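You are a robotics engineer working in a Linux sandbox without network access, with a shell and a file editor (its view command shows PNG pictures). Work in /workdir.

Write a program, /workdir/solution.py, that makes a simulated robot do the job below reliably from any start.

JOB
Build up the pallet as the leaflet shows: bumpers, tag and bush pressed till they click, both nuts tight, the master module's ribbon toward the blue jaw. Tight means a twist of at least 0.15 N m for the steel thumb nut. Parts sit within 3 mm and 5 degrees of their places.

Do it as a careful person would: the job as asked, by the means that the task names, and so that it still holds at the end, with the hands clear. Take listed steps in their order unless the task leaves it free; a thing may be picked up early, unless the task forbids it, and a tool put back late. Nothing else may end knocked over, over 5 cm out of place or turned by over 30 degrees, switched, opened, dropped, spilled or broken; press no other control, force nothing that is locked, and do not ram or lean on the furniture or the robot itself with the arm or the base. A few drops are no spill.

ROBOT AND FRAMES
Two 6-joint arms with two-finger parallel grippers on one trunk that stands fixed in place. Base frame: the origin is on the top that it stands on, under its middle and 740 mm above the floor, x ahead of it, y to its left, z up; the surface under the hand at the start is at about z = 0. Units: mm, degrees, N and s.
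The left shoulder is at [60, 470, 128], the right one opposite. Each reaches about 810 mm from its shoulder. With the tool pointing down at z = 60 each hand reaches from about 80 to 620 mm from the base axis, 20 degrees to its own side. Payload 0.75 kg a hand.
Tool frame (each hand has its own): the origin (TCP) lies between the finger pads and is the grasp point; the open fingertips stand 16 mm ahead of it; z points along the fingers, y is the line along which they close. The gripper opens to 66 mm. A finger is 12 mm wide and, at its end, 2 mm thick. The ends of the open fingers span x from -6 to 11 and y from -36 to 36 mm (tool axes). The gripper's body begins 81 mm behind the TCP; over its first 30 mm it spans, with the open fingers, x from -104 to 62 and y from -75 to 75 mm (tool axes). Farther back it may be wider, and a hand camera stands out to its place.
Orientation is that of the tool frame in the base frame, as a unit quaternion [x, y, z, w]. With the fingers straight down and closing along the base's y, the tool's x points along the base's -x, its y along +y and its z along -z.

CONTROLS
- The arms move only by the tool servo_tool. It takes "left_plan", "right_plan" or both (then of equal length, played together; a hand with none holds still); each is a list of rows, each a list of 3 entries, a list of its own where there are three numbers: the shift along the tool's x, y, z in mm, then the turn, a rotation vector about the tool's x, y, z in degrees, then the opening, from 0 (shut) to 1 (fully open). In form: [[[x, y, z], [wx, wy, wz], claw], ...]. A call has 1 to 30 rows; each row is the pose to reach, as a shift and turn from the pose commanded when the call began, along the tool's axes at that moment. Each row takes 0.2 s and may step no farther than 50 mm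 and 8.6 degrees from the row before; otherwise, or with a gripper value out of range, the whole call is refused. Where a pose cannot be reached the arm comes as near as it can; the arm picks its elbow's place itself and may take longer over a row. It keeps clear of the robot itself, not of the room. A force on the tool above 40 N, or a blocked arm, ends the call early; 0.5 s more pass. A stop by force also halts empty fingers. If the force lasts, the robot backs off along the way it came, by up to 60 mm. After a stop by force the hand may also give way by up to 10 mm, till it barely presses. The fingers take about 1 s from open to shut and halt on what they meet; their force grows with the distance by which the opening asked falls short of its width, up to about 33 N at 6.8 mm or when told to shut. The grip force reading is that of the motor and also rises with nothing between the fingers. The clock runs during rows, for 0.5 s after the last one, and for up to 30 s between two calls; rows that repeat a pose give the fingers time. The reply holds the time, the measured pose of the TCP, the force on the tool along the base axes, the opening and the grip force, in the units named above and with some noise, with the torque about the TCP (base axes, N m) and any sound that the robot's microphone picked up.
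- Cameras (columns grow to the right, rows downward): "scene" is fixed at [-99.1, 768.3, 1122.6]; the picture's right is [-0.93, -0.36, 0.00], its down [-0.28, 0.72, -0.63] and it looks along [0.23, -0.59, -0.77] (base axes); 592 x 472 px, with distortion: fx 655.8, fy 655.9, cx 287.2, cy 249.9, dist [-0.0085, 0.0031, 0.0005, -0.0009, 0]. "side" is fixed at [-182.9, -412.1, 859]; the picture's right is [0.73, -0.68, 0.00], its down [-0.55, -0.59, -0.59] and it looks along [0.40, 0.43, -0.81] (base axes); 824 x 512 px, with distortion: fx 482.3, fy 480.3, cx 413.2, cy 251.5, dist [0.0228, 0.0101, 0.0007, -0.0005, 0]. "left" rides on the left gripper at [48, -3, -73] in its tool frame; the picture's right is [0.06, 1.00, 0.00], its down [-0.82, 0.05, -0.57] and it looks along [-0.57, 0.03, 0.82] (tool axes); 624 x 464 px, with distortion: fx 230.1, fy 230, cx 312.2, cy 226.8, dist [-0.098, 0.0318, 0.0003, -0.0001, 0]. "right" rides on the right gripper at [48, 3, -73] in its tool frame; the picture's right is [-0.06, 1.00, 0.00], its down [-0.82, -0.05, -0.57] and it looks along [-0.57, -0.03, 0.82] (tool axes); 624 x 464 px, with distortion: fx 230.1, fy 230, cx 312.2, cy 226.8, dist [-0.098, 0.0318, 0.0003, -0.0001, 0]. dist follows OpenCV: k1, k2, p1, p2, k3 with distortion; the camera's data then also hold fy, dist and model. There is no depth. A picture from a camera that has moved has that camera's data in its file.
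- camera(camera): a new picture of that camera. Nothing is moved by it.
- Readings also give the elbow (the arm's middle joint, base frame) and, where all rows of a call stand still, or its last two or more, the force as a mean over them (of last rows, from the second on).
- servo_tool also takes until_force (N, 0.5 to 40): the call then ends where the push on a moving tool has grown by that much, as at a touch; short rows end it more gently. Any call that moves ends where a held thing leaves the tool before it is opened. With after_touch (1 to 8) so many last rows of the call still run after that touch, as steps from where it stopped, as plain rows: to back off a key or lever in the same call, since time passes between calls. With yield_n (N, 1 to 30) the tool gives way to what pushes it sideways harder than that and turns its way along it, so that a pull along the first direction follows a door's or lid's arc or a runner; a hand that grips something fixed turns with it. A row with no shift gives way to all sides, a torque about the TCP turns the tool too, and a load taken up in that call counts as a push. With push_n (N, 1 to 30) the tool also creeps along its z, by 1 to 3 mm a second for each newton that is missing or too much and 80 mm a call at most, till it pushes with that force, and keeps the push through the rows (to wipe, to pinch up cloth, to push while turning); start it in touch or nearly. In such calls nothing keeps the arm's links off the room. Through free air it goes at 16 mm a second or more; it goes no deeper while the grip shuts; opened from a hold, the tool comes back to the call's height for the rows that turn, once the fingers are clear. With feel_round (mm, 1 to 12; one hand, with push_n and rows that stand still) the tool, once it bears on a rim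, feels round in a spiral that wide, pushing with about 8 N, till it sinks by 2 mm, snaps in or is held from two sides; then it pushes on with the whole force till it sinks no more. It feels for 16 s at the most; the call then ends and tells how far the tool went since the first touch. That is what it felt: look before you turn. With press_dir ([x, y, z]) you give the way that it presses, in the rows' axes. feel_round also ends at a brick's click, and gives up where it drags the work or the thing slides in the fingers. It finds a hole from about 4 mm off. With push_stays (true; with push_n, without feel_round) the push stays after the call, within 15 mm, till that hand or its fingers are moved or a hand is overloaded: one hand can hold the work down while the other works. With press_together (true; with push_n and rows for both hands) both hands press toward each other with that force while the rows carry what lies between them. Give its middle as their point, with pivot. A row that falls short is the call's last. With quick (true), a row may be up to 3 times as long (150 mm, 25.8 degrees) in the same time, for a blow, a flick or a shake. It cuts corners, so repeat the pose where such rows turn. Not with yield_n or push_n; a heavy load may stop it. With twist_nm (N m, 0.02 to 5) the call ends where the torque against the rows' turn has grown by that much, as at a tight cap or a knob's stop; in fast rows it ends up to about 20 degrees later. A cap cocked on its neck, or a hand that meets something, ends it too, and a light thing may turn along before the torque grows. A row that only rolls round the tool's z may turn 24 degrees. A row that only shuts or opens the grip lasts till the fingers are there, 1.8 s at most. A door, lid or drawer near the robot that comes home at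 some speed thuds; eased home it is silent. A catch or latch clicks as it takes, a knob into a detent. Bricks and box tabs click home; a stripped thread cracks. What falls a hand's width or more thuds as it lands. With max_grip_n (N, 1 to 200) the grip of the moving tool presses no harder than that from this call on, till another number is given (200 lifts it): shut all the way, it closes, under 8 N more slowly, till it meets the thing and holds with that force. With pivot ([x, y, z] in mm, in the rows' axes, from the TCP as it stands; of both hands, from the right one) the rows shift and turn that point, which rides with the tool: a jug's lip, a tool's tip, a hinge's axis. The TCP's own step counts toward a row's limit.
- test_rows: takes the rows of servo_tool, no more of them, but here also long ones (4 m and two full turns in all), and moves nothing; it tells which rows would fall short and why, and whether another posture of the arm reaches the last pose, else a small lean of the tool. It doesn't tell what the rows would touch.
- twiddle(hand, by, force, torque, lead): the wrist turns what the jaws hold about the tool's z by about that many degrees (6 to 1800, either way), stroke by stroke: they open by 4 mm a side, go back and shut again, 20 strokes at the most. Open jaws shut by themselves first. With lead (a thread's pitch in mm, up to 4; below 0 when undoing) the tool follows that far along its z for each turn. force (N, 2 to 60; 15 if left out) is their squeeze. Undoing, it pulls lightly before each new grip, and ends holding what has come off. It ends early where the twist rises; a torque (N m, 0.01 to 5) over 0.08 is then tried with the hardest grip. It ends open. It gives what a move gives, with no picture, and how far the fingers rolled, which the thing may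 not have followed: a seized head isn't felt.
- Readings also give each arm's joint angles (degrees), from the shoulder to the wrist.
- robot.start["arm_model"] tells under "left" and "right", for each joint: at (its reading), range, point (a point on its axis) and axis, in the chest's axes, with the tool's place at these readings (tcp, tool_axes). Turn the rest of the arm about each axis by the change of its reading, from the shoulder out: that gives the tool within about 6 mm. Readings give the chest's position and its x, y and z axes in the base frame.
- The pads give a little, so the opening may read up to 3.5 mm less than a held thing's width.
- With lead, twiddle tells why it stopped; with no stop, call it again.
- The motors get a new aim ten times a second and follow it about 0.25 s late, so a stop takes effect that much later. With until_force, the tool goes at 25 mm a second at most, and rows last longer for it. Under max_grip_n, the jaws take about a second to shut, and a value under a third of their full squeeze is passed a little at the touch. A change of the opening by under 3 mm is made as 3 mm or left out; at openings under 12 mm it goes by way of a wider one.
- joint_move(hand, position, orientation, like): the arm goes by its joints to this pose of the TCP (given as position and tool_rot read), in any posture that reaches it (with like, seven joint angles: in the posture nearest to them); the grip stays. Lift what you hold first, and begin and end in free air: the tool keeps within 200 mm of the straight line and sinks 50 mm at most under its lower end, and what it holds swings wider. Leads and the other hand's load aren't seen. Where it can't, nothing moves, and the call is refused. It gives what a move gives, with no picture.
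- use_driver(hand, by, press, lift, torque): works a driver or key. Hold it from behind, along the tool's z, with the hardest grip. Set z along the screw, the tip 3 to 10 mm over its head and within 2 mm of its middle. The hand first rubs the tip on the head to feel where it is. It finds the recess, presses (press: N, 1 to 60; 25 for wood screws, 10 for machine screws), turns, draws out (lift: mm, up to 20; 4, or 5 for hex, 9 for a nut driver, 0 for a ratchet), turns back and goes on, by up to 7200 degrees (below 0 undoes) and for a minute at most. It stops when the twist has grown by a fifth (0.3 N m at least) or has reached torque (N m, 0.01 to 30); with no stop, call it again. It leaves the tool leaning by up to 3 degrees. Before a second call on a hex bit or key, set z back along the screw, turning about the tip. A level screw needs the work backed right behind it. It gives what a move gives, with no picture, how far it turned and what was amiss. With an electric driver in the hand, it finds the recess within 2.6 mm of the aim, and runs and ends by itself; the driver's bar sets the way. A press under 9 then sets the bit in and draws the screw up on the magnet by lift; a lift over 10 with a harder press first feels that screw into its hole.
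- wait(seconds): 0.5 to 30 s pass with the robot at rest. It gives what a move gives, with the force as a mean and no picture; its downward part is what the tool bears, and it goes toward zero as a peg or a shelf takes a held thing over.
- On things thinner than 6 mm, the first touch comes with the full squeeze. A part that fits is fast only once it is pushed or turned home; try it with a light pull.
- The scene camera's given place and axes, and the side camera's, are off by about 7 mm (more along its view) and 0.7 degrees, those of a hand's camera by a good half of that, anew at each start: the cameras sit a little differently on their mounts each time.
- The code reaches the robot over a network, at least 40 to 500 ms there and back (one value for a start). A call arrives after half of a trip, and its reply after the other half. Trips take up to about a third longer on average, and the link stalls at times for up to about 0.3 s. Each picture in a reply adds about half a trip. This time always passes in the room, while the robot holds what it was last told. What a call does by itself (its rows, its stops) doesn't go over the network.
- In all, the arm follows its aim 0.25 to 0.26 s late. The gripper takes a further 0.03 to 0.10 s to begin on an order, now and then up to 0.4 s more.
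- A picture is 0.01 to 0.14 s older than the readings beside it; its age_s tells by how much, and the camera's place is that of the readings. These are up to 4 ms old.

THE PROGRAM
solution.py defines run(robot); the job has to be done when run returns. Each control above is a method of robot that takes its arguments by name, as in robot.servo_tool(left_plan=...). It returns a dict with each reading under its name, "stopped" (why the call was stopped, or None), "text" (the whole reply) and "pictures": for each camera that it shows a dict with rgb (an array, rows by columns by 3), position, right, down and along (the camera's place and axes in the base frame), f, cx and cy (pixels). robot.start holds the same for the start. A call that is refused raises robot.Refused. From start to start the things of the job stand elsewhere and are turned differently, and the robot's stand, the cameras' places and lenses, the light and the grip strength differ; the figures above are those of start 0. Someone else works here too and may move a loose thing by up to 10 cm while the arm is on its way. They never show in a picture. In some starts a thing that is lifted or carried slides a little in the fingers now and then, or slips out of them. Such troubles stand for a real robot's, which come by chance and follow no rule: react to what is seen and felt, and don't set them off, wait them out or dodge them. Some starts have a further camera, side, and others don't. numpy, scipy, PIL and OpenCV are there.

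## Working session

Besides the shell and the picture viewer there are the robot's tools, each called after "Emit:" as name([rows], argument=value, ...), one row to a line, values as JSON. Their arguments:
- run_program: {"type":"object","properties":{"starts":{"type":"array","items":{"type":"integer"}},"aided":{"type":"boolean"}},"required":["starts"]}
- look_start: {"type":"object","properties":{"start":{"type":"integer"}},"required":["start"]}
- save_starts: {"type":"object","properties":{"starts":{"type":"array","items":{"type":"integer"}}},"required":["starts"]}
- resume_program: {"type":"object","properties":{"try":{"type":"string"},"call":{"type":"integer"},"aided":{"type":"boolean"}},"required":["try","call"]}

Start 0 reads:
time: 0.0
left_position: [348.4, 64.7, 210.7]
left_tool_rot: [0.001, 1.0, 0.006, -0.004]
left_wrist_force: [1.0, 0.1, -0.6]
left_torque: [-0.01, -0.03, -0.02]
left_gripper_width: 66.0
left_gripper_force: 0.1
left_joint angles: [54.5, 31.0, 0.0, 48.3, 0.1, 101.6, 54.4]
left_elbow: [179.0, 303.0, 354.1]
right_position: [307.9, -283.8, 281.9]
right_tool_rot: [0.0, 1.0, -0.004, -0.003]
right_wrist_force: [-0.4, 0.4, 0.1]
right_torque: [-0.05, 0.04, 0.01]
right_gripper_width: 66.0
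right_gripper_force: 0.1
right_joint angles: [36.9, -8.2, 0.0, 89.0, 0.0, 99.8, 36.9]
right_elbow: [72.8, -460.1, 432.9]
chest position: [0.1, 0.1, 127.9]
chest axes: [[1.0, -0.0002, 0.0], [0.0002, 1.0, 0.0], [0.0, 0.0, 1.0]]
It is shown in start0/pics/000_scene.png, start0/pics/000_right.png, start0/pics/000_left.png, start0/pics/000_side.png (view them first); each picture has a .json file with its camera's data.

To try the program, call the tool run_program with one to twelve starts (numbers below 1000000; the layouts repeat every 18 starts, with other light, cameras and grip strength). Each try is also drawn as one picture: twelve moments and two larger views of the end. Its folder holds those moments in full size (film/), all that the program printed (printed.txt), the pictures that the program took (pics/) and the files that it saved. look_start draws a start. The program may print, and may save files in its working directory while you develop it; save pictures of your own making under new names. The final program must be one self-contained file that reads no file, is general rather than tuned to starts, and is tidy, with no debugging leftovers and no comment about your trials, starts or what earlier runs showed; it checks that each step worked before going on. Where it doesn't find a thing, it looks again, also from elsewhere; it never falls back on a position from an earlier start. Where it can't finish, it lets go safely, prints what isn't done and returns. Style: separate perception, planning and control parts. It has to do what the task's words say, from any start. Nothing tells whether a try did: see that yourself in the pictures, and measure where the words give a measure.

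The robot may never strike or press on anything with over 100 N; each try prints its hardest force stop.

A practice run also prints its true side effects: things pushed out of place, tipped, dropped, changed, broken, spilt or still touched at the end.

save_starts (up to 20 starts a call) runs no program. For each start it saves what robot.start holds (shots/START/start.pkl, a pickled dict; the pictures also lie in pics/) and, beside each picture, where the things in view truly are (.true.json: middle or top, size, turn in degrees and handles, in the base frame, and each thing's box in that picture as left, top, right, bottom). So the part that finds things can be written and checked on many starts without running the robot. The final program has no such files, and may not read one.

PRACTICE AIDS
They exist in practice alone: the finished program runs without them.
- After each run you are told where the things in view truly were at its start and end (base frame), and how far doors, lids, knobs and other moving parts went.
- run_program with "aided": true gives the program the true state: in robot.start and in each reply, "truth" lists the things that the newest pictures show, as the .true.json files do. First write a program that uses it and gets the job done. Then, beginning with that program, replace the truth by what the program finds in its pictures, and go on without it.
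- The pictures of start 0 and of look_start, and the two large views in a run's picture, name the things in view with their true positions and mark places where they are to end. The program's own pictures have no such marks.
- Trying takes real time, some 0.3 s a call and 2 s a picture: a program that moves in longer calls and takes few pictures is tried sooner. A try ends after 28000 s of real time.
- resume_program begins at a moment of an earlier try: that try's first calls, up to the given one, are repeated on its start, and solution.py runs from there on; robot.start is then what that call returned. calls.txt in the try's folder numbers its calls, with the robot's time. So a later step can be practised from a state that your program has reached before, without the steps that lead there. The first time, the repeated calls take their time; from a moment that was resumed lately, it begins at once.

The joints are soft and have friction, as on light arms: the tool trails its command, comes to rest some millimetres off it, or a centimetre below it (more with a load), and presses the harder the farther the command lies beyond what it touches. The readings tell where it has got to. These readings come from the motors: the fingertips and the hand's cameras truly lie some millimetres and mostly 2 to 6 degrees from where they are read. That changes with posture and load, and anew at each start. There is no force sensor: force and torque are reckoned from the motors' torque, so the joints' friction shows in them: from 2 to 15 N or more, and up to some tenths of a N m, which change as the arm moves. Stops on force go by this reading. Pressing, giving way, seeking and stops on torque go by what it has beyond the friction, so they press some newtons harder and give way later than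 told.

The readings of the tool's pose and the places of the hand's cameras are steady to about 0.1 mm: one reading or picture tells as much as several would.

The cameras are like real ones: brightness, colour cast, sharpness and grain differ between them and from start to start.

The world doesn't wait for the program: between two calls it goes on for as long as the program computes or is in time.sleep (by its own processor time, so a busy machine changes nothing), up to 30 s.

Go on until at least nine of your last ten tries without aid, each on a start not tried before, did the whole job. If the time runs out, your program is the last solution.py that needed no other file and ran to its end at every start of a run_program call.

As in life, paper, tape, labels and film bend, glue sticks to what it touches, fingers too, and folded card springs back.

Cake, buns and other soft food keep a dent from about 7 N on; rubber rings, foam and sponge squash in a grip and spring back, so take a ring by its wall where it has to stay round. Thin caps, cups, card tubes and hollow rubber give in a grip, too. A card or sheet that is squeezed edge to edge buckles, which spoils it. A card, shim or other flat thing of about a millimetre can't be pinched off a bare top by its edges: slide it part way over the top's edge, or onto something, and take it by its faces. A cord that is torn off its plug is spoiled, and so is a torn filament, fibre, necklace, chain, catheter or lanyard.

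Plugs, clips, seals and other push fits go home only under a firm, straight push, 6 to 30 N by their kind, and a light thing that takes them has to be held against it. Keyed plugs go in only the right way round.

```bash
cd /workdir; ls -laR . | head -50; cat start0/pics/*.json | head -150; nproc; free -g; python3 -c "import cv2, scipy, numpy; print(cv2.__version__, scipy.__version__, numpy.__version__)"
```

```text
.:
total 16
drwxr-xr-x  4 agent agent 4096 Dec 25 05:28 .
drwxr-xr-x 22 root  root  4096 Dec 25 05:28 ..
drwxr-xr-x  2 agent agent 4096 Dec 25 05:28 pics
drwxr-xr-x  3 agent agent 4096 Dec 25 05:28 start0

./pics:
total 8
drwxr-xr-x 2 agent agent 4096 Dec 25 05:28 .
drwxr-xr-x 4 agent agent 4096 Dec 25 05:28 ..

./start0:
total 12
drwxr-xr-x 3 agent agent 4096 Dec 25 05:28 .
drwxr-xr-x 4 agent agent 4096 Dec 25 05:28 ..
drwxr-xr-x 2 agent agent 4096 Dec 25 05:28 pics

./start0/pics:
total 1728
drwxr-xr-x 2 agent agent   4096 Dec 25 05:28 .
drwxr-xr-x 3 agent agent   4096 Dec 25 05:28 ..
-rw-r--r-- 1 agent agent    272 Jan  1  1970 000_left.json
-rw-r--r-- 1 agent agent 328624 Jan  1  1970 000_left.png
-rw-r--r-- 1 agent agent    275 Jan  1  1970 000_right.json
-rw-r--r-- 1 agent agent 404600 Jan  1  1970 000_right.png
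-rw-r--r-- 1 agent agent    276 Jan  1  1970 000_scene.json
-rw-r--r-- 1 agent agent 384166 Jan  1  1970 000_scene.png
-rw-r--r-- 1 agent agent    273 Jan  1  1970 000_side.json
-rw-r--r-- 1 agent agent 619621 Jan  1  1970 000_side.png
{"position": [300.7, 61.5, 284.7], "right": [-0.0591, 0.9982, 0.0121], "down": [0.8221, 0.0417, 0.5678], "along": [0.5662, 0.0435, -0.8231], "f": 230.1, "cx": 312.2, "cy": 226.8, "fy": 230.0, "dist": [-0.098, 0.0318, 0.0003, -0.0001, 0], "model": "radial", "age_s": 0.093}{"position": [261.6, -280.8, 354.7], "right": [0.058, 0.9983, -0.0078], "down": [0.8206, -0.0432, 0.5699], "along": [0.5686, -0.0395, -0.8217], "f": 230.1, "cx": 312.2, "cy": 226.8, "fy": 230.0, "dist": [-0.098, 0.0318, 0.0003, -0.0001, 0], "model": "radial", "age_s": 0.098}{"position": [-99.1, 768.3, 1122.6], "right": [-0.9331, -0.3596, 0.0], "down": [-0.2785, 0.7227, -0.6326], "along": [0.2274, -0.5903, -0.7745], "f": 655.8, "cx": 287.2, "cy": 249.9, "fy": 655.9, "dist": [-0.0085, 0.0031, 0.0005, -0.0009, 0], "model": "radial", "age_s": 0.094}{"position": [-182.9, -412.1, 859.0], "right": [0.7319, -0.6814, 0.0], "down": [-0.5487, -0.5894, -0.5929], "along": [0.404, 0.434, -0.8052], "f": 482.3, "cx": 413.2, "cy": 251.5, "fy": 480.3, "dist": [0.0228, 0.0101, 0.0007, -0.0005, 0], "model": "radial", "age_s": 0.115}2
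               total        used        free      shared  buff/cache   available
Mem:               3           0           3           0           0           3
Swap:              0           0           0
4.12.0 1.16.1 2.3.5
```

View /workdir/start0/pics/000_scene.png

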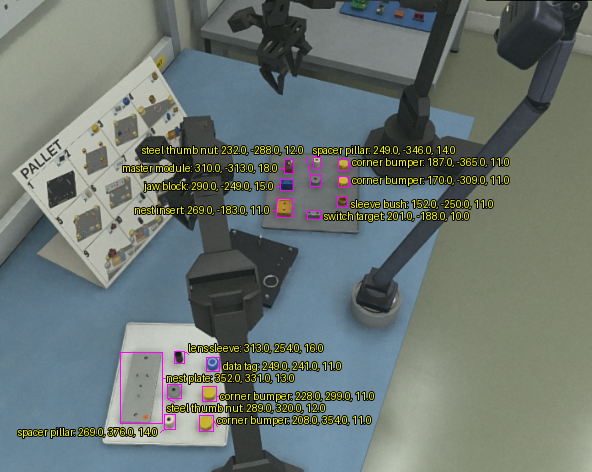

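View /workdir/start0/pics/000_side.png

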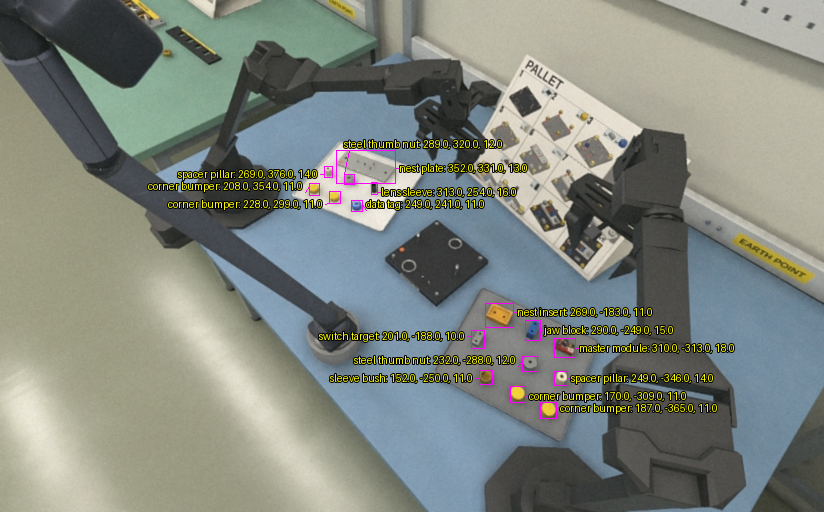

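View /workdir/start0/pics/000_left.png

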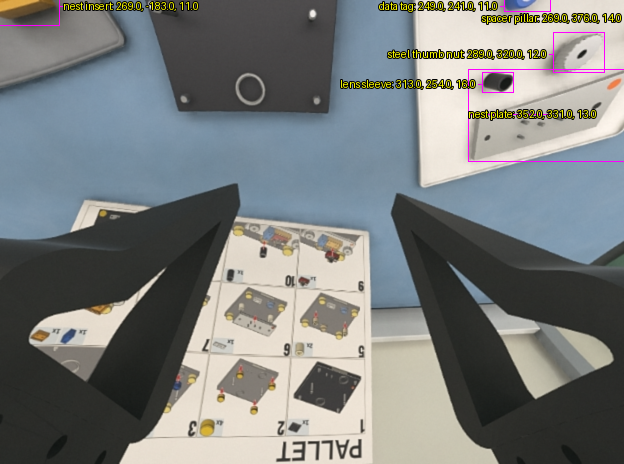

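View /workdir/start0/pics/000_right.png

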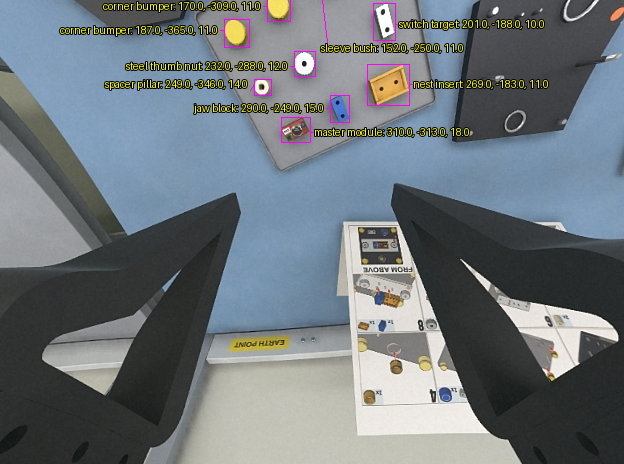

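Emit:
save_starts(starts=[0,1,2,3,4,5,6,7,8,9,10,11,12,13,14,15,16,17])

```text
shots/0: start.pkl, pics/000_scene.true.json, pics/000_right.true.json, pics/000_left.true.json, pics/000_side.true.json
shots/1: start.pkl, pics/000_scene.true.json, pics/000_right.true.json, pics/000_left.true.json, pics/000_side.true.json
shots/2: start.pkl, pics/000_scene.true.json, pics/000_right.true.json, pics/000_left.true.json, pics/000_side.true.json
shots/3: start.pkl, pics/000_scene.true.json, pics/000_right.true.json, pics/000_left.true.json, pics/000_side.true.json
shots/4: start.pkl, pics/000_scene.true.json, pics/000_right.true.json, pics/000_left.true.json, pics/000_side.true.json
shots/5: start.pkl, pics/000_scene.true.json, pics/000_right.true.json, pics/000_left.true.json, pics/000_side.true.json
shots/6: start.pkl, pics/000_scene.true.json, pics/000_right.true.json, pics/000_left.true.json, pics/000_side.true.json
shots/7: start.pkl, pics/000_scene.true.json, pics/000_right.true.json, pics/000_left.true.json, pics/000_side.true.json
shots/8: start.pkl, pics/000_scene.true.json, pics/000_right.true.json, pics/000_left.true.json, pics/000_side.true.json
shots/9: start.pkl, pics/000_scene.true.json, pics/000_right.true.json, pics/000_left.true.json, pics/000_side.true.json
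shots/10: start.pkl, pics/000_scene.true.json, pics/000_right.true.json, pics/000_left.true.json, pics/000_side.true.json
shots/11: start.pkl, pics/000_scene.true.json, pics/000_right.true.json, pics/000_left.true.json, pics/000_side.true.json
shots/12: start.pkl, pics/000_scene.true.json, pics/000_right.true.json, pics/000_left.true.json, pics/000_side.true.json
shots/13: start.pkl, pics/000_scene.true.json, pics/000_right.true.json, pics/000_left.true.json, pics/000_side.true.json
shots/14: start.pkl, pics/000_scene.true.json, pics/000_right.true.json, pics/000_left.true.json, pics/000_side.true.json
shots/15: start.pkl, pics/000_scene.true.json, pics/000_right.true.json, pics/000_left.true.json, pics/000_side.true.json
shots/16: start.pkl, pics/000_scene.true.json, pics/000_right.true.json, pics/000_left.true.json, pics/000_side.true.json
shots/17: start.pkl, pics/000_scene.true.json, pics/000_right.true.json, pics/000_left.true.json, pics/000_side.true.json
```

```bash
cd /workdir; ls shots/0 shots/0/pics; for i in $(seq 0 17); do echo $i $(ls shots/$i/pics | grep png); done; python3 - <<'E'
import json,pickle
for c in ['scene','right','left','side']:
    d=json.load(open(f'shots/0/pics/000_{c}.true.json'))
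    print(c)
    if isinstance(d,list):
        for x in d: print('  ',x)
    else: print(d)
s=pickle.load(open('shots/0/start.pkl','rb'))
for k,v in s.items():
    if k!='pictures': print(k,':',v)
for k,v in s['pictures'].items(): print(k,{a:(b if a!='rgb' else b.shape) for a,b in v.items()})
E
```

```text
shots/0:
pics
start.pkl

shots/0/pics:
000_left.json
000_left.png
000_left.true.json
000_right.json
000_right.png
000_right.true.json
000_scene.json
000_scene.png
000_scene.true.json
000_side.json
000_side.png
000_side.true.json
0 000_left.png 000_right.png 000_scene.png 000_side.png
1 000_left.png 000_right.png 000_scene.png 000_side.png
2 000_left.png 000_right.png 000_scene.png 000_side.png
3 000_left.png 000_right.png 000_scene.png 000_side.png
4 000_left.png 000_right.png 000_scene.png 000_side.png
5 000_left.png 000_right.png 000_scene.png 000_side.png
6 000_left.png 000_right.png 000_scene.png 000_side.png
7 000_left.png 000_right.png 000_scene.png 000_side.png
8 000_left.png 000_right.png 000_scene.png 000_side.png
9 000_left.png 000_right.png 000_scene.png 000_side.png
10 000_left.png 000_right.png 000_scene.png 000_side.png
11 000_left.png 000_right.png 000_scene.png 000_side.png
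12 000_left.png 000_right.png 000_scene.png 000_side.png
13 000_left.png 000_right.png 000_scene.png 000_side.png
14 000_left.png 000_right.png 000_scene.png 000_side.png
15 000_left.png 000_right.png 000_scene.png 000_side.png
16 000_left.png 000_right.png 000_scene.png 000_side.png
17 000_left.png 000_right.png 000_scene.png 000_side.png
scene
{'time_s': 0.0, 'things': [{'name': 'switch target', 'centre': [201.0, -188.0, 10.0], 'size': [30.0, 14.0, 12.0], 'yaw': 17.0, 'tilt': 0, 'foot_top_z': [4.0, 16.0], 'box': [307, 210, 320, 219]}, {'name': 'spacer pillar', 'centre': [269.0, 376.0, 14.0], 'size': [18.0, 18.0, 20.0], 'yaw': -70.0, 'tilt': 0, 'foot_top_z': [4.0, 24.0], 'box': [164, 414, 175, 429]}, {'name': 'spacer pillar', 'centre': [249.0, -346.0, 14.0], 'size': [18.0, 18.0, 20.0], 'yaw': -73.0, 'tilt': 0, 'foot_top_z': [4.0, 24.0], 'box': [313, 157, 320, 168]}, {'name': 'nest plate', 'centre': [352.0, 331.0, 13.0], 'size': [142.0, 54.0, 17.0], 'yaw': -70.0, 'tilt': 0, 'foot_top_z': [4.0, 21.0], 'box': [120, 352, 162, 423]}, {'name': 'nest insert', 'centre': [269.0, -183.0, 11.0], 'size': [44.0, 32.0, 14.0], 'yaw': -73.0, 'tilt': 0, 'foot_top_z': [4.0, 18.0], 'box': [276, 198, 292, 217]}, {'name': 'jaw block', 'centre': [290.0, -249.0, 15.0], 'size': [15.0, 30.0, 21.0], 'yaw': -73.0, 'tilt': 0, 'foot_top_z': [4.0, 25.0], 'box': [280, 179, 293, 190]}, {'name': 'master module', 'centre': [310.0, -313.0, 18.0], 'size': [34.0, 22.0, 27.0], 'yaw': 107.0, 'tilt': 0, 'foot_top_z': [4.0, 31.0], 'box': [284, 159, 293, 173]}, {'name': 'lens sleeve', 'centre': [313.0, 254.0, 16.0], 'size': [15.0, 15.0, 23.0], 'yaw': -70.0, 'tilt': 0, 'foot_top_z': [4.0, 27.0], 'box': [174, 351, 184, 363]}, {'name': 'corner bumper', 'centre': [208.0, 354.0, 11.0], 'size': [24.0, 24.0, 14.0], 'yaw':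 -70.0, 'tilt': 0, 'foot_top_z': [4.0, 18.0], 'box': [199, 415, 213, 431]}, {'name': 'corner bumper', 'centre': [187.0, -365.0, 11.0], 'size': [24.0, 24.0, 14.0], 'yaw': -73.0, 'tilt': 0, 'foot_top_z': [4.0, 18.0], 'box': [338, 159, 348, 170]}, {'name': 'corner bumper', 'centre': [228.0, 299.0, 11.0], 'size': [24.0, 24.0, 14.0], 'yaw': -70.0, 'tilt': 0, 'foot_top_z': [4.0, 18.0], 'box': [202, 386, 216, 401]}, {'name': 'corner bumper', 'centre': [170.0, -309.0, 11.0], 'size': [24.0, 24.0, 14.0], 'yaw': -73.0, 'tilt': 0, 'foot_top_z': [4.0, 18.0], 'box': [338, 176, 348, 187]}, {'name': 'steel thumb nut', 'centre': [289.0, 320.0, 12.0], 'size': [26.0, 26.0, 15.0], 'yaw': -70.0, 'tilt': 0, 'foot_top_z': [4.0, 19.0], 'box': [167, 384, 181, 398]}, {'name': 'steel thumb nut', 'centre': [232.0, -288.0, 12.0], 'size': [26.0, 26.0, 15.0], 'yaw': -73.0, 'tilt': 0, 'foot_top_z': [4.0, 19.0], 'box': [310, 175, 321, 186]}, {'name': 'data tag', 'centre': [249.0, 241.0, 11.0], 'size': [24.0, 24.0, 13.0], 'yaw': -70.0, 'tilt': 0, 'foot_top_z': [4.0, 17.0], 'box': [206, 357, 219, 371]}, {'name': 'sleeve bush', 'centre': [152.0, -250.0, 11.0], 'size': [22.0, 22.0, 14.0], 'yaw': -73.0, 'tilt': 0, 'foot_top_z': [4.0, 18.0], 'box': [337, 196, 347, 207]}]}
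right
{'time_s': 0.0, 'things': [{'name': 'switch target', 'centre': [201.0, -188.0, 10.0], 'size': [30.0, 14.0, 12.0], 'yaw': 17.0, 'tilt': 0, 'foot_top_z': [4.0, 16.0], 'box': [373, 3, 395, 40]}, {'name': 'spacer pillar', 'centre': [269.0, 376.0, 14.0], 'size': [18.0, 18.0, 20.0], 'yaw': -70.0, 'tilt': 0, 'foot_top_z': [4.0, 24.0]}, {'name': 'spacer pillar', 'centre': [249.0, -346.0, 14.0], 'size': [18.0, 18.0, 20.0], 'yaw': -73.0, 'tilt': 0, 'foot_top_z': [4.0, 24.0], 'box': [254, 79, 271, 95]}, {'name': 'nest plate', 'centre': [352.0, 331.0, 13.0], 'size': [142.0, 54.0, 17.0], 'yaw': -70.0, 'tilt': 0, 'foot_top_z': [4.0, 21.0]}, {'name': 'nest insert', 'centre': [269.0, -183.0, 11.0], 'size': [44.0, 32.0, 14.0], 'yaw': -73.0, 'tilt': 0, 'foot_top_z': [4.0, 18.0], 'box': [367, 64, 409, 105]}, {'name': 'jaw block', 'centre': [290.0, -249.0, 15.0], 'size': [15.0, 30.0, 21.0], 'yaw': -73.0, 'tilt': 0, 'foot_top_z': [4.0, 25.0], 'box': [330, 95, 349, 122]}, {'name': 'master module', 'centre': [310.0, -313.0, 18.0], 'size': [34.0, 22.0, 27.0], 'yaw': 107.0, 'tilt': 0, 'foot_top_z': [4.0, 31.0], 'box': [281, 117, 310, 142]}, {'name': 'lens sleeve', 'centre': [313.0, 254.0, 16.0], 'size': [15.0, 15.0, 23.0], 'yaw': -70.0, 'tilt': 0, 'foot_top_z': [4.0, 27.0]}, {'name': 'corner bumper', 'centre': [208.0, 354.0, 11.0], 'size': [24.0, 24.0, 14.0], 'yaw': -70.0, 'tilt': 0, 'foot_top_z': [4.0, 18.0]}, {'name': 'corner bumper', 'centre': [187.0, -365.0, 11.0], 'size': [24.0, 24.0, 14.0], 'yaw': -73.0, 'tilt': 0, 'foot_top_z': [4.0, 18.0], 'box': [224, 19, 249, 47]}, {'name': 'corner bumper', 'centre': [228.0, 299.0, 11.0], 'size': [24.0, 24.0, 14.0], 'yaw': -70.0, 'tilt': 0, 'foot_top_z': [4.0, 18.0]}, {'name': 'corner bumper', 'centre': [170.0, -309.0, 11.0], 'size': [24.0, 24.0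, 14.0], 'yaw': -73.0, 'tilt': 0, 'foot_top_z': [4.0, 18.0], 'box': [267, -9, 290, 21]}, {'name': 'steel thumb nut', 'centre': [289.0, 320.0, 12.0], 'size': [26.0, 26.0, 15.0], 'yaw': -70.0, 'tilt': 0, 'foot_top_z': [4.0, 19.0]}, {'name': 'steel thumb nut', 'centre': [232.0, -288.0, 12.0], 'size': [26.0, 26.0, 15.0], 'yaw': -73.0, 'tilt': 0, 'foot_top_z': [4.0, 19.0], 'box': [294, 51, 315, 76]}, {'name': 'data tag', 'centre': [249.0, 241.0, 11.0], 'size': [24.0, 24.0, 13.0], 'yaw': -70.0, 'tilt': 0, 'foot_top_z': [4.0, 17.0]}, {'name': 'sleeve bush', 'centre': [152.0, -250.0, 11.0], 'size': [22.0, 22.0, 14.0], 'yaw': -73.0, 'tilt': 0, 'foot_top_z': [4.0, 18.0], 'box': [321, -13, 333, -9]}]}
left
{'time_s': 0.0, 'things': [{'name': 'switch target', 'centre': [201.0, -188.0, 10.0], 'size': [30.0, 14.0, 12.0], 'yaw': 17.0, 'tilt': 0, 'foot_top_z': [4.0, 16.0]}, {'name': 'spacer pillar', 'centre': [269.0, 376.0, 14.0], 'size': [18.0, 18.0, 20.0], 'yaw': -70.0, 'tilt': 0, 'foot_top_z': [4.0, 24.0], 'box': [639, 0, 671, 34]}, {'name': 'spacer pillar', 'centre': [249.0, -346.0, 14.0], 'size': [18.0, 18.0, 20.0], 'yaw': -73.0, 'tilt': 0, 'foot_top_z': [4.0, 24.0]}, {'name': 'nest plate', 'centre': [352.0, 331.0, 13.0], 'size': [142.0, 54.0, 17.0], 'yaw': -70.0, 'tilt': 0, 'foot_top_z': [4.0, 21.0], 'box': [468, 69, 633, 161]}, {'name': 'nest insert', 'centre': [269.0, -183.0, 11.0], 'size': [44.0, 32.0, 14.0], 'yaw': -73.0, 'tilt': 0, 'foot_top_z': [4.0, 18.0], 'box': [-61, -47, 59, 25]}, {'name': 'jaw block', 'centre': [290.0, -249.0, 15.0], 'size': [15.0, 30.0, 21.0], 'yaw': -73.0, 'tilt': 0, 'foot_top_z': [4.0, 25.0]}, {'name': 'master module', 'centre': [310.0, -313.0, 18.0], 'size': [34.0, 22.0, 27.0], 'yaw': 107.0, 'tilt': 0, 'foot_top_z': [4.0, 31.0]}, {'name': 'lens sleeve',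 'centre': [313.0, 254.0, 16.0], 'size': [15.0, 15.0, 23.0], 'yaw': -70.0, 'tilt': 0, 'foot_top_z': [4.0, 27.0], 'box': [482, 72, 513, 92]}, {'name': 'corner bumper', 'centre': [208.0, 354.0, 11.0], 'size': [24.0, 24.0, 14.0], 'yaw': -70.0, 'tilt': 0, 'foot_top_z': [4.0, 18.0]}, {'name': 'corner bumper', 'centre': [187.0, -365.0, 11.0], 'size': [24.0, 24.0, 14.0], 'yaw': -73.0, 'tilt': 0, 'foot_top_z': [4.0, 18.0]}, {'name': 'corner bumper', 'centre': [228.0, 299.0, 11.0], 'size': [24.0, 24.0, 14.0], 'yaw': -70.0, 'tilt': 0, 'foot_top_z': [4.0, 18.0]}, {'name': 'corner bumper', 'centre': [170.0, -309.0, 11.0], 'size': [24.0, 24.0, 14.0], 'yaw': -73.0, 'tilt': 0, 'foot_top_z': [4.0, 18.0]}, {'name': 'steel thumb nut', 'centre': [289.0, 320.0, 12.0], 'size': [26.0, 26.0, 15.0], 'yaw': -70.0, 'tilt': 0, 'foot_top_z': [4.0, 19.0], 'box': [553, 32, 604, 72]}, {'name': 'steel thumb nut', 'centre': [232.0, -288.0, 12.0], 'size': [26.0, 26.0, 15.0], 'yaw': -73.0, 'tilt': 0, 'foot_top_z': [4.0, 19.0]}, {'name': 'data tag', 'centre': [249.0, 241.0, 11.0], 'size': [24.0, 24.0, 13.0], 'yaw': -70.0, 'tilt': 0, 'foot_top_z': [4.0, 17.0], 'box': [504, -19, 550, 11]}, {'name': 'sleeve bush', 'centre': [152.0, -250.0, 11.0], 'size': [22.0, 22.0, 14.0], 'yaw': -73.0, 'tilt': 0, 'foot_top_z': [4.0, 18.0]}]}
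side
{'time_s': 0.0, 'things': [{'name': 'switch target', 'centre': [201.0, -188.0, 10.0], 'size': [30.0, 14.0, 12.0], 'yaw': 17.0, 'tilt': 0, 'foot_top_z': [4.0, 16.0], 'box': [471, 330, 484, 348]}, {'name': 'spacer pillar', 'centre': [269.0, 376.0, 14.0], 'size': [18.0, 18.0, 20.0], 'yaw': -70.0, 'tilt': 0, 'foot_top_z': [4.0, 24.0], 'box': [324, 166, 332, 177]}, {'name': 'spacer pillar', 'centre': [249.0, -346.0, 14.0], 'size': [18.0, 18.0, 20.0], 'yaw': -73.0, 'tilt': 0, 'foot_top_z': [4.0, 24.0], 'box': [554, 371, 567, 385]}, {'name': 'nest plate', 'centre': [352.0, 331.0, 13.0], 'size': [142.0, 54.0, 17.0], 'yaw': -70.0, 'tilt': 0, 'foot_top_z': [4.0, 21.0], 'box': [336, 150, 395, 183]}, {'name': 'nest insert', 'centre': [269.0, -183.0, 11.0], 'size': [44.0, 32.0, 14.0], 'yaw': -73.0, 'tilt': 0, 'foot_top_z': [4.0, 18.0], 'box': [485, 303, 513, 327]}, {'name': 'jaw block', 'centre': [290.0, -249.0, 15.0], 'size': [15.0, 30.0, 21.0], 'yaw': -73.0, 'tilt': 0, 'foot_top_z': [4.0, 25.0], 'box': [525, 320, 540, 340]}, {'name': 'master module', 'centre': [310.0, -313.0, 18.0], 'size': [34.0, 22.0, 27.0], 'yaw': 107.0, 'tilt': 0, 'foot_top_z': [4.0, 31.0], 'box': [554, 338, 575, 357]}, {'name': 'lens sleeve', 'centre': [313.0, 254.0, 16.0], 'size': [15.0, 15.0, 23.0], 'yaw': -70.0, 'tilt': 0, 'foot_top_z': [4.0, 27.0], 'box': [371, 182, 377, 194]}, {'name': 'corner bumper', 'centre': [208.0, 354.0, 11.0], 'size': [24.0, 24.0, 14.0], 'yaw': -70.0, 'tilt': 0, 'foot_top_z': [4.0, 18.0], 'box': [309, 183, 319, 195]}, {'name': 'corner bumper', 'centre': [187.0, -365.0, 11.0], 'size': [24.0, 24.0, 14.0], 'yaw': -73.0, 'tilt': 0, 'foot_top_z': [4.0, 18.0], 'box': [540, 402, 556, 418]}, {'name': 'corner bumper', 'centre': [228.0, 299.0, 11.0], 'size': [24.0, 24.0, 14.0], 'yaw': -70.0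, 'tilt': 0, 'foot_top_z': [4.0, 18.0], 'box': [329, 191, 340, 203]}, {'name': 'corner bumper', 'centre': [170.0, -309.0, 11.0], 'size': [24.0, 24.0, 14.0], 'yaw': -73.0, 'tilt': 0, 'foot_top_z': [4.0, 18.0], 'box': [510, 386, 525, 402]}, {'name': 'steel thumb nut', 'centre': [289.0, 320.0, 12.0], 'size': [26.0, 26.0, 15.0], 'yaw': -70.0, 'tilt': 0, 'foot_top_z': [4.0, 19.0], 'box': [344, 174, 354, 184]}, {'name': 'steel thumb nut', 'centre': [232.0, -288.0, 12.0], 'size': [26.0, 26.0, 15.0], 'yaw': -73.0, 'tilt': 0, 'foot_top_z': [4.0, 19.0], 'box': [522, 356, 537, 371]}, {'name': 'data tag', 'centre': [249.0, 241.0, 11.0], 'size': [24.0, 24.0, 13.0], 'yaw': -70.0, 'tilt': 0, 'foot_top_z': [4.0, 17.0], 'box': [351, 200, 362, 211]}, {'name': 'sleeve bush', 'centre': [152.0, -250.0, 11.0], 'size': [22.0, 22.0, 14.0], 'yaw': -73.0, 'tilt': 0, 'foot_top_z': [4.0, 18.0], 'box': [479, 370, 492, 384]}]}
stopped : None
text : time: 0.0
left_position: [348.4, 64.7, 210.7]
left_tool_rot: [0.001, 1.0, 0.006, -0.004]
left_wrist_force: [1.0, 0.1, -0.6]
left_torque: [-0.01, -0.03, -0.02]
left_gripper_width: 66.0
left_gripper_force: 0.1
left_joint angles: [54.5, 31.0, 0.0, 48.3, 0.1, 101.6, 54.4]
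left_elbow: [179.0, 303.0, 354.1]
right_position: [307.9, -283.8, 281.9]
right_tool_rot: [0.0, 1.0, -0.004, -0.003]
right_wrist_force: [-0.4, 0.4, 0.1]
right_torque: [-0.05, 0.04, 0.01]
right_gripper_width: 66.0
right_gripper_force: 0.1
right_joint angles: [36.9, -8.2, 0.0, 89.0, 0.0, 99.8, 36.9]
right_elbow: [72.8, -460.1, 432.9]
chest position: [0.1, 0.1, 127.9]
chest axes: [[1.0, -0.0002, 0.0], [0.0002, 1.0, 0.0], [0.0, 0.0, 1.0]]
time : 0.0
left_position : [348.4, 64.7, 210.7]
left_tool_rot : [0.001, 1.0, 0.006, -0.004]
left_wrist_force : [1.0, 0.1, -0.6]
left_torque : [-0.01, -0.03, -0.02]
left_gripper_width : 66.0
left_gripper_force : 0.1
left_joint angles : [54.5, 31.0, 0.0, 48.3, 0.1, 101.6, 54.4]
left_elbow : [179.0, 303.0, 354.1]
right_position : [307.9, -283.8, 281.9]
right_tool_rot : [0.0, 1.0, -0.004, -0.003]
right_wrist_force : [-0.4, 0.4, 0.1]
right_torque : [-0.05, 0.04, 0.01]
right_gripper_width : 66.0
right_gripper_force : 0.1
right_joint angles : [36.9, -8.2, 0.0, 89.0, 0.0, 99.8, 36.9]
right_elbow : [72.8, -460.1, 432.9]
chest position : [0.1, 0.1, 127.9]
chest axes : [[1.0, -0.0002, 0.0], [0.0002, 1.0, 0.0], [0.0, 0.0, 1.0]]
arm_model : {'left': {'at': [54.53, 31.01, 0.0, 48.26, 0.08, 101.65, 54.39], 'range': [[-175.0, 175.0], [-104.0, 70.0], [0.0, 0.0], [2.0, 178.0], [-175.0, 175.0], [-105.0, 126.0], [-175.0, 175.0]], 'point': [[60.0, 470.0, -48.0], [60.0, 470.0, 0.0], [60.0, 470.0, 0.0], [179.3, 302.6, 226.5], [293.3, 142.5, 263.7], [350.3, 62.5, 282.4], [349.3, 63.8, 177.6]], 'axis': [[0.0, 0.0, -1.0], [0.8144, 0.5803, 0.0], [0.0, 0.0, 0.0], [0.8144, 0.5803, 0.0], [-0.5701, 0.8002, -0.1862], [0.8145, 0.5801, -0.0013], [0.0103, -0.0122, 0.9999]], 'slides': [False, False, False, False, False, False, False], 'tcp': [348.4, 65.0, 82.6], 'tool_axes': [[-1.0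, 0.0019, 0.0095], [0.002, 0.9999, 0.0122], [-0.0095, 0.0122, -0.9999]]}, 'right': {'at': [36.94, -8.22, 0.0, 89.0, -0.04, 99.83, 36.87], 'range': [[-175.0, 175.0], [-104.0, 70.0], [0.0, 0.0], [2.0, 178.0], [-175.0, 175.0], [-105.0, 126.0], [-175.0, 175.0]], 'point': [[60.0, -470.0, -48.0], [60.0, -470.0, 0.0], [60.0, -470.0, 0.0], [72.8, -460.4, 305.5], [230.6, -341.7, 337.5], [309.5, -282.4, 353.6], [308.7, -283.1, 248.8]], 'axis': [[0.0, 0.0, 1.0], [-0.601, 0.7993, 0.0], [0.0, 0.0, 0.0], [-0.601, 0.7993, 0.0], [0.7889, 0.5932, 0.1603], [-0.6009, 0.7993, -0.0007], [-0.0079, -0.0069, -0.9999]], 'slides': [False, False, False, False, False, False, False], 'tcp': [308.0, -283.8, 153.8], 'tool_axes': [[-1.0, -0.0003, 0.0071], [-0.0003, 1.0, -0.0069], [-0.0071, -0.0069, -1.0]]}}
scene {'position': array([ -99.1,  768.3, 1122.6]), 'right': array([-0.9331, -0.3596,  0.    ]), 'down': array([-0.2785,  0.7227, -0.6326]), 'along': array([ 0.2274, -0.5903, -0.7745]), 'f': 655.8, 'cx': 287.2, 'cy': 249.9, 'fy': 655.9, 'dist': array([-0.0085,  0.0031,  0.0005, -0.0009,  0.    ]), 'model': 'radial', 'age_s': 0.094, 'rgb': (472, 592, 3)}
right {'position': array([ 261.6, -280.8,  354.7]), 'right': array([ 0.058 ,  0.9983, -0.0078]), 'down': array([ 0.8206, -0.0432,  0.5699]), 'along': array([ 0.5686, -0.0395, -0.8217]), 'f': 230.1, 'cx': 312.2, 'cy': 226.8, 'fy': 230.0, 'dist': array([-0.098 ,  0.0318,  0.0003, -0.0001,  0.    ]), 'model': 'radial', 'age_s': 0.098, 'rgb': (464, 624, 3)}
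left {'position': array([300.7,  61.5, 284.7]), 'right': array([-0.0591,  0.9982,  0.0121]), 'down': array([0.8221, 0.0417, 0.5678]), 'along': array([ 0.5662,  0.0435, -0.8231]), 'f': 230.1, 'cx': 312.2, 'cy': 226.8, 'fy': 230.0, 'dist': array([-0.098 ,  0.0318,  0.0003, -0.0001,  0.    ]), 'model': 'radial', 'age_s': 0.093, 'rgb': (464, 624, 3)}
side {'position': array([-182.9, -412.1,  859. ]), 'right': array([ 0.7319, -0.6814,  0.    ]), 'down': array([-0.5487, -0.5894, -0.5929]), 'along': array([ 0.404 ,  0.434 , -0.8052]), 'f': 482.3, 'cx': 413.2, 'cy': 251.5, 'fy': 480.3, 'dist': array([ 0.0228,  0.0101,  0.0007, -0.0005,  0.    ]), 'model': 'radial', 'age_s': 0.115, 'rgb': (512, 824, 3)}
```

```bash
cd /workdir; python3 - <<'E'
import json,pickle,cv2,numpy as np
for i in range(18):
    d=json.load(open(f'shots/{i}/pics/000_scene.true.json'))
    s=pickle.load(open(f'shots/{i}/start.pkl','rb'))
    print(i, s['left_position'], s['right_position'], s['chest position'], s['arm_model']['left']['point'][1], {k:(v['rgb'].shape[:2], v['f']) for k,v in s['pictures'].items()})
    print('   ', ' | '.join(f"{t['name'].split()[-1]} {t['centre'][0]:.0f},{t['centre'][1]:.0f},{t['yaw']:.0f}" for t in d['things']))
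ims=[cv2.resize(cv2.imread(f'shots/{i}/pics/000_side.png'),(824,512)) for i in range(18)]
for k in range(3):
    g=np.vstack([np.hstack(ims[k*6+r*2:k*6+r*2+2]) for r in range(3)])
    cv2.imwrite(f'/tmp/side{k}.png',g)
E
```

```text
0 [348.4, 64.7, 210.7] [307.9, -283.8, 281.9] [0.1, 0.1, 127.9] [60.0, 470.0, 0.0] {'scene': ((472, 592), 655.8), 'right': ((464, 624), 230.1), 'left': ((464, 624), 230.1), 'side': ((512, 824), 482.3)}
    target 201,-188,17 | pillar 269,376,-70 | pillar 249,-346,-73 | plate 352,331,-70 | insert 269,-183,-73 | block 290,-249,-73 | module 310,-313,107 | sleeve 313,254,-70 | bumper 208,354,-70 | bumper 187,-365,-73 | bumper 228,299,-70 | bumper 170,-309,-73 | nut 289,320,-70 | nut 232,-288,-73 | tag 249,241,-70 | bush 152,-250,-73
1 [333.9, 118.2, 211.7] [325.4, -141.1, 257.0] [-0.2, 0.0, 128.0] [60.0, 470.0, 0.0] {'scene': ((472, 592), 486.8), 'right': ((464, 624), 230.1), 'left': ((464, 624), 230.1), 'side': ((512, 824), 611.2)}
    target 217,-113,13 | pillar 289,414,-92 | pillar 253,-274,-77 | plate 350,342,-92 | insert 286,-113,-77 | block 301,-182,-77 | module 316,-247,103 | sleeve 285,284,-92 | bumper 224,416,-92 | bumper 190,-288,-77 | bumper 222,358,-92 | bumper 177,-232,-77 | nut 287,354,-92 | nut 240,-216,-77 | tag 220,296,-92 | bush 164,-171,-77
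2 [289.9, -6.0, 210.0] [281.5, -348.0, 319.0] [0.1, 0.1, 128.1] [60.0, 470.0, 0.0] {'scene': ((472, 592), 564.1), 'right': ((464, 624), 230.1), 'left': ((464, 624), 230.1), 'side': ((512, 824), 689.6)}
    target 249,-205,6 | pillar 165,294,-68 | pillar 267,-369,-84 | plate 250,253,-68 | insert 317,-213,-84 | block 325,-282,-84 | module 333,-349,96 | sleeve 214,174,-68 | bumper 105,270,-68 | bumper 203,-377,-84 | bumper 127,216,-68 | bumper 196,-319,-84 | nut 188,239,-68 | nut 261,-310,-84 | tag 150,159,-68 | bush 189,-257,-84
3 [425.5, 285.4, 212.4] [343.6, -86.5, 246.5] [-0.0, 0.0, 128.0] [60.0, 470.0, 0.0] {'scene': ((472, 592), 509.1), 'right': ((464, 624), 230.1), 'left': ((464, 624), 230.1), 'side': ((512, 824), 689.6)}
    target 239,-94,7 | pillar 331,481,-102 | pillar 257,-258,-83 | plate 379,400,-102 | insert 307,-101,-83 | block 315,-171,-83 | module 323,-238,97 | sleeve 305,354,-102 | bumper 268,494,-102 | bumper 193,-266,-83 | bumper 256,437,-102 | bumper 186,-208,-83 | nut 319,422,-102 | nut 251,-199,-83 | tag 244,377,-102 | bush 179,-146,-83
4 [290.2, -7.0, 209.6] [305.2, -421.1, 335.9] [0.0, -0.1, 128.0] [60.0, 470.0, 0.0] {'scene': ((472, 592), 655.8), 'right': ((464, 624), 230.1), 'left': ((464, 624), 230.1), 'side': ((512, 824), 610.3)}
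    target 256,-320,8 | pillar 211,241,-102 | pillar 280,-483,-82 | plate 258,159,-102 | insert 324,-325,-82 | block 334,-394,-82 | module 344,-460,98 | sleeve 184,114,-102 | bumper 148,255,-102 | bumper 215,-492,-82 | bumper 135,198,-102 | bumper 207,-435,-82 | nut 198,183,-102 | nut 271,-424,-82 | tag 122,138,-102 | bush 198,-374,-82
5 [289.7, 16.2, 210.8] [420.1, -341.3, 242.7] [0.2, 0.1, 127.9] [60.0, 470.0, 0.0] {'scene': ((472, 592), 532.0), 'right': ((464, 624), 230.1), 'left': ((464, 624), 230.1), 'side': ((512, 824), 594.3)}
    target 260,-208,23 | pillar 267,385,-92 | pillar 324,-360,-67 | plate 327,312,-92 | insert 328,-196,-67 | block 355,-261,-67 | module 381,-322,113 | sleeve 262,255,-92 | bumper 202,387,-92 | bumper 264,-386,-67 | bumper 200,329,-92 | bumper 242,-332,-67 | nut 265,325,-92 | nut 301,-305,-67 | tag 197,267,-92 | bush 218,-275,-67
6 [329.5, 131.3, 212.1] [331.8, -122.6, 212.2] [0.1, -0.1, 128.1] [60.0, 470.0, 0.0] {'scene': ((472, 592), 632.8), 'right': ((464, 624), 230.1), 'left': ((464, 624), 230.1), 'side': ((512, 824), 629.7)}
    target 244,-126,25 | pillar 267,459,-90 | pillar 313,-276,-65 | plate 331,390,-90 | insert 311,-112,-65 | block 340,-176,-65 | module 368,-237,115 | sleeve 268,329,-90 | bumper 202,459,-90 | bumper 254,-303,-65 | bumper 203,401,-90 | bumper 230,-251,-65 | nut 268,399,-90 | nut 288,-222,-65 | tag 203,339,-90 | bush 204,-194,-65
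7 [345.5, 78.7, 211.5] [300.6, -187.4, 253.8] [0.2, 0.2, 127.9] [60.0, 470.0, 0.0] {'scene': ((472, 592), 507.2), 'right': ((464, 624), 230.1), 'left': ((464, 624), 230.1), 'side': ((512, 824), 569.7)}
    target 243,-143,-3 | pillar 311,384,-90 | pillar 235,-308,-93 | plate 374,314,-90 | insert 309,-161,-93 | block 306,-231,-93 | module 303,-298,87 | sleeve 311,254,-90 | bumper 246,384,-90 | bumper 170,-304,-93 | bumper 246,326,-90 | bumper 173,-246,-93 | nut 311,324,-90 | nut 238,-248,-93 | tag 246,264,-90 | bush 176,-184,-93
8 [376.1, 183.7, 212.5] [337.2, -107.8, 242.5] [-0.1, -0.0, 127.9] [60.0, 470.0, 0.0] {'scene': ((472, 592), 553.5), 'right': ((464, 624), 230.1), 'left': ((464, 624), 230.1), 'side': ((512, 824), 689.6)}
    target 195,-124,23 | pillar 268,474,-91 | pillar 260,-275,-67 | plate 330,403,-91 | insert 262,-111,-67 | block 290,-175,-67 | module 316,-237,113 | sleeve 266,344,-91 | bumper 203,475,-91 | bumper 200,-301,-67 | bumper 202,417,-91 | bumper 177,-248,-67 | nut 267,414,-91 | nut 236,-220,-67 | tag 201,355,-91 | bush 153,-191,-67
9 [350.7, 51.2, 210.4] [305.5, -286.5, 318.2] [-0.1, -0.1, 128.2] [60.0, 470.0, 0.0] {'scene': ((472, 592), 526.9), 'right': ((464, 624), 230.1), 'left': ((464, 624), 230.1), 'side': ((512, 824), 689.6)}
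    target 279,-217,2 | pillar 298,333,-110 | pillar 285,-382,-88 | plate 333,246,-110 | insert 347,-229,-88 | block 349,-299,-88 | module 351,-366,92 | sleeve 253,211,-110 | bumper 236,355,-110 | bumper 220,-384,-88 | bumper 217,301,-110 | bumper 218,-326,-88 | nut 277,277,-110 | nut 283,-322,-88 | tag 195,243,-110 | bush 216,-264,-88
10 [327.2, 136.8, 212.6] [363.4, -207.6, 212.2] [-0.0, -0.1, 127.9] [60.0, 470.0, 0.0] {'scene': ((472, 592), 578.5), 'right': ((464, 624), 230.1), 'left': ((464, 624), 230.1), 'side': ((512, 824), 489.5)}
    target 271,-140,-11 | pillar 278,423,-97 | pillar 238,-302,-101 | plate 332,346,-97 | insert 333,-168,-101 | block 320,-237,-101 | module 306,-302,79 | sleeve 262,294,-97 | bumper 214,431,-97 | bumper 174,-289,-101 | bumper 207,373,-97 | bumper 186,-232,-101 | nut 271,363,-97 | nut 250,-243,-101 | tag 199,312,-97 | bush 198,-171,-101
11 [309.1, 173.0, 267.5] [344.7, -79.6, 211.0] [-0.1, 0.1, 128.0] [60.0, 470.0, 0.0] {'scene': ((472, 592), 587.2), 'right': ((464, 624), 230.1), 'left': ((464, 624), 230.1), 'side': ((512, 824), 620.4)}
    target 259,-93,17 | pillar 328,468,-95 | pillar 307,-251,-73 | plate 385,393,-95 | insert 328,-88,-73 | block 348,-155,-73 | module 368,-219,107 | sleeve 317,338,-95 | bumper 263,473,-95 | bumper 245,-270,-73 | bumper 258,415,-95 | bumper 228,-214,-73 | nut 323,408,-95 | nut 290,-193,-73 | tag 253,354,-95 | bush 210,-155,-73
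12 [289.9, 7.2, 210.4] [327.6, -260.7, 295.3] [0.1, 0.0, 127.9] [60.0, 470.0, 0.0] {'scene': ((472, 592), 640.1), 'right': ((464, 624), 230.1), 'left': ((464, 624), 230.1), 'side': ((512, 824), 689.6)}
    target 312,-215,-28 | pillar 243,369,-85 | pillar 235,-361,-118 | plate 312,305,-85 | insert 364,-259,-118 | block 332,-321,-118 | module 301,-381,62 | sleeve 254,240,-85 | bumper 179,364,-85 | bumper 178,-331,-118 | bumper 183,306,-85 | bumper 205,-280,-118 | nut 248,309,-85 | nut 263,-308,-118 | tag 189,244,-85 | bush 233,-225,-118
13 [350.0, 56.7, 210.9] [294.7, -197.0, 277.3] [0.0, -0.0, 128.0] [60.0, 470.0, 0.0] {'scene': ((472, 592), 572.3), 'right': ((464, 624), 230.1), 'left': ((464, 624), 230.1), 'side': ((512, 824), 681.8)}
    target 154,-146,0 | pillar 240,345,-77 | pillar 154,-311,-90 | plate 317,291,-77 | insert 221,-160,-90 | block 221,-230,-90 | module 221,-297,90 | sleeve 269,219,-77 | bumper 177,331,-77 | bumper 89,-311,-90 | bumper 189,275,-77 | bumper 89,-253,-90 | nut 253,287,-77 | nut 154,-251,-90 | tag 203,214,-77 | bush 89,-191,-90
14 [299.8, 189.0, 270.3] [281.3, -70.7, 255.9] [0.2, -0.1, 128.1] [60.0, 470.0, 0.0] {'scene': ((472, 592), 518.5), 'right': ((464, 624), 230.1), 'left': ((464, 624), 230.1), 'side': ((512, 824), 461.8)}
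    target 255,-123,-31 | pillar 277,466,-97 | pillar 171,-265,-121 | plate 330,389,-97 | insert 305,-170,-121 | block 269,-230,-121 | module 235,-288,59 | sleeve 260,337,-97 | bumper 212,474,-97 | bumper 115,-232,-121 | bumper 205,417,-97 | bumper 145,-182,-121 | nut 269,406,-97 | nut 202,-213,-121 | tag 197,355,-97 | bush 176,-129,-121
15 [290.2, -0.1, 210.3] [366.7, -466.1, 260.8] [-0.1, 0.2, 128.1] [60.0, 470.0, 0.0] {'scene': ((472, 592), 579.2), 'right': ((464, 624), 230.1), 'left': ((464, 624), 230.1), 'side': ((512, 824), 689.6)}
    target 249,-308,19 | pillar 197,246,-69 | pillar 301,-465,-71 | plate 281,203,-69 | insert 317,-301,-71 | block 339,-368,-71 | module 361,-431,109 | sleeve 244,125,-69 | bumper 136,223,-69 | bumper 240,-485,-71 | bumper 157,169,-69 | bumper 221,-430,-71 | nut 219,190,-69 | nut 282,-408,-71 | tag 179,111,-69 | bush 201,-372,-71
16 [289.9, -7.8, 210.1] [381.2, -382.0, 297.9] [0.2, 0.0, 128.0] [60.0, 470.0, 0.0] {'scene': ((472, 592), 590.1), 'right': ((464, 624), 230.1), 'left': ((464, 624), 230.1), 'side': ((512, 824), 689.6)}
    target 286,-202,-2 | pillar 216,290,-115 | pillar 281,-367,-92 | plate 244,200,-115 | insert 352,-218,-92 | block 351,-288,-92 | module 349,-355,88 | sleeve 161,172,-115 | bumper 157,317,-115 | bumper 216,-365,-92 | bumper 132,265,-115 | bumper 218,-307,-92 | nut 191,236,-115 | nut 283,-307,-92 | tag 106,208,-115 | bush 220,-245,-92
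17 [335.7, 113.5, 211.5] [394.8, -269.2, 212.3] [-0.0, -0.1, 128.1] [60.0, 470.0, 0.0] {'scene': ((472, 592), 496.3), 'right': ((464, 624), 230.1), 'left': ((464, 624), 230.1), 'side': ((512, 824), 689.6)}
    target 152,-156,20 | pillar 324,420,-118 | pillar 208,-311,-70 | plate 346,328,-118 | insert 220,-148,-70 | block 244,-213,-70 | module 267,-276,110 | sleeve 262,305,-118 | bumper 267,451,-118 | bumper 147,-334,-70 | bumper 239,400,-118 | bumper 128,-279,-70 | nut 296,367,-118 | nut 188,-255,-70 | tag 210,345,-118 | bush 106,-221,-70
```

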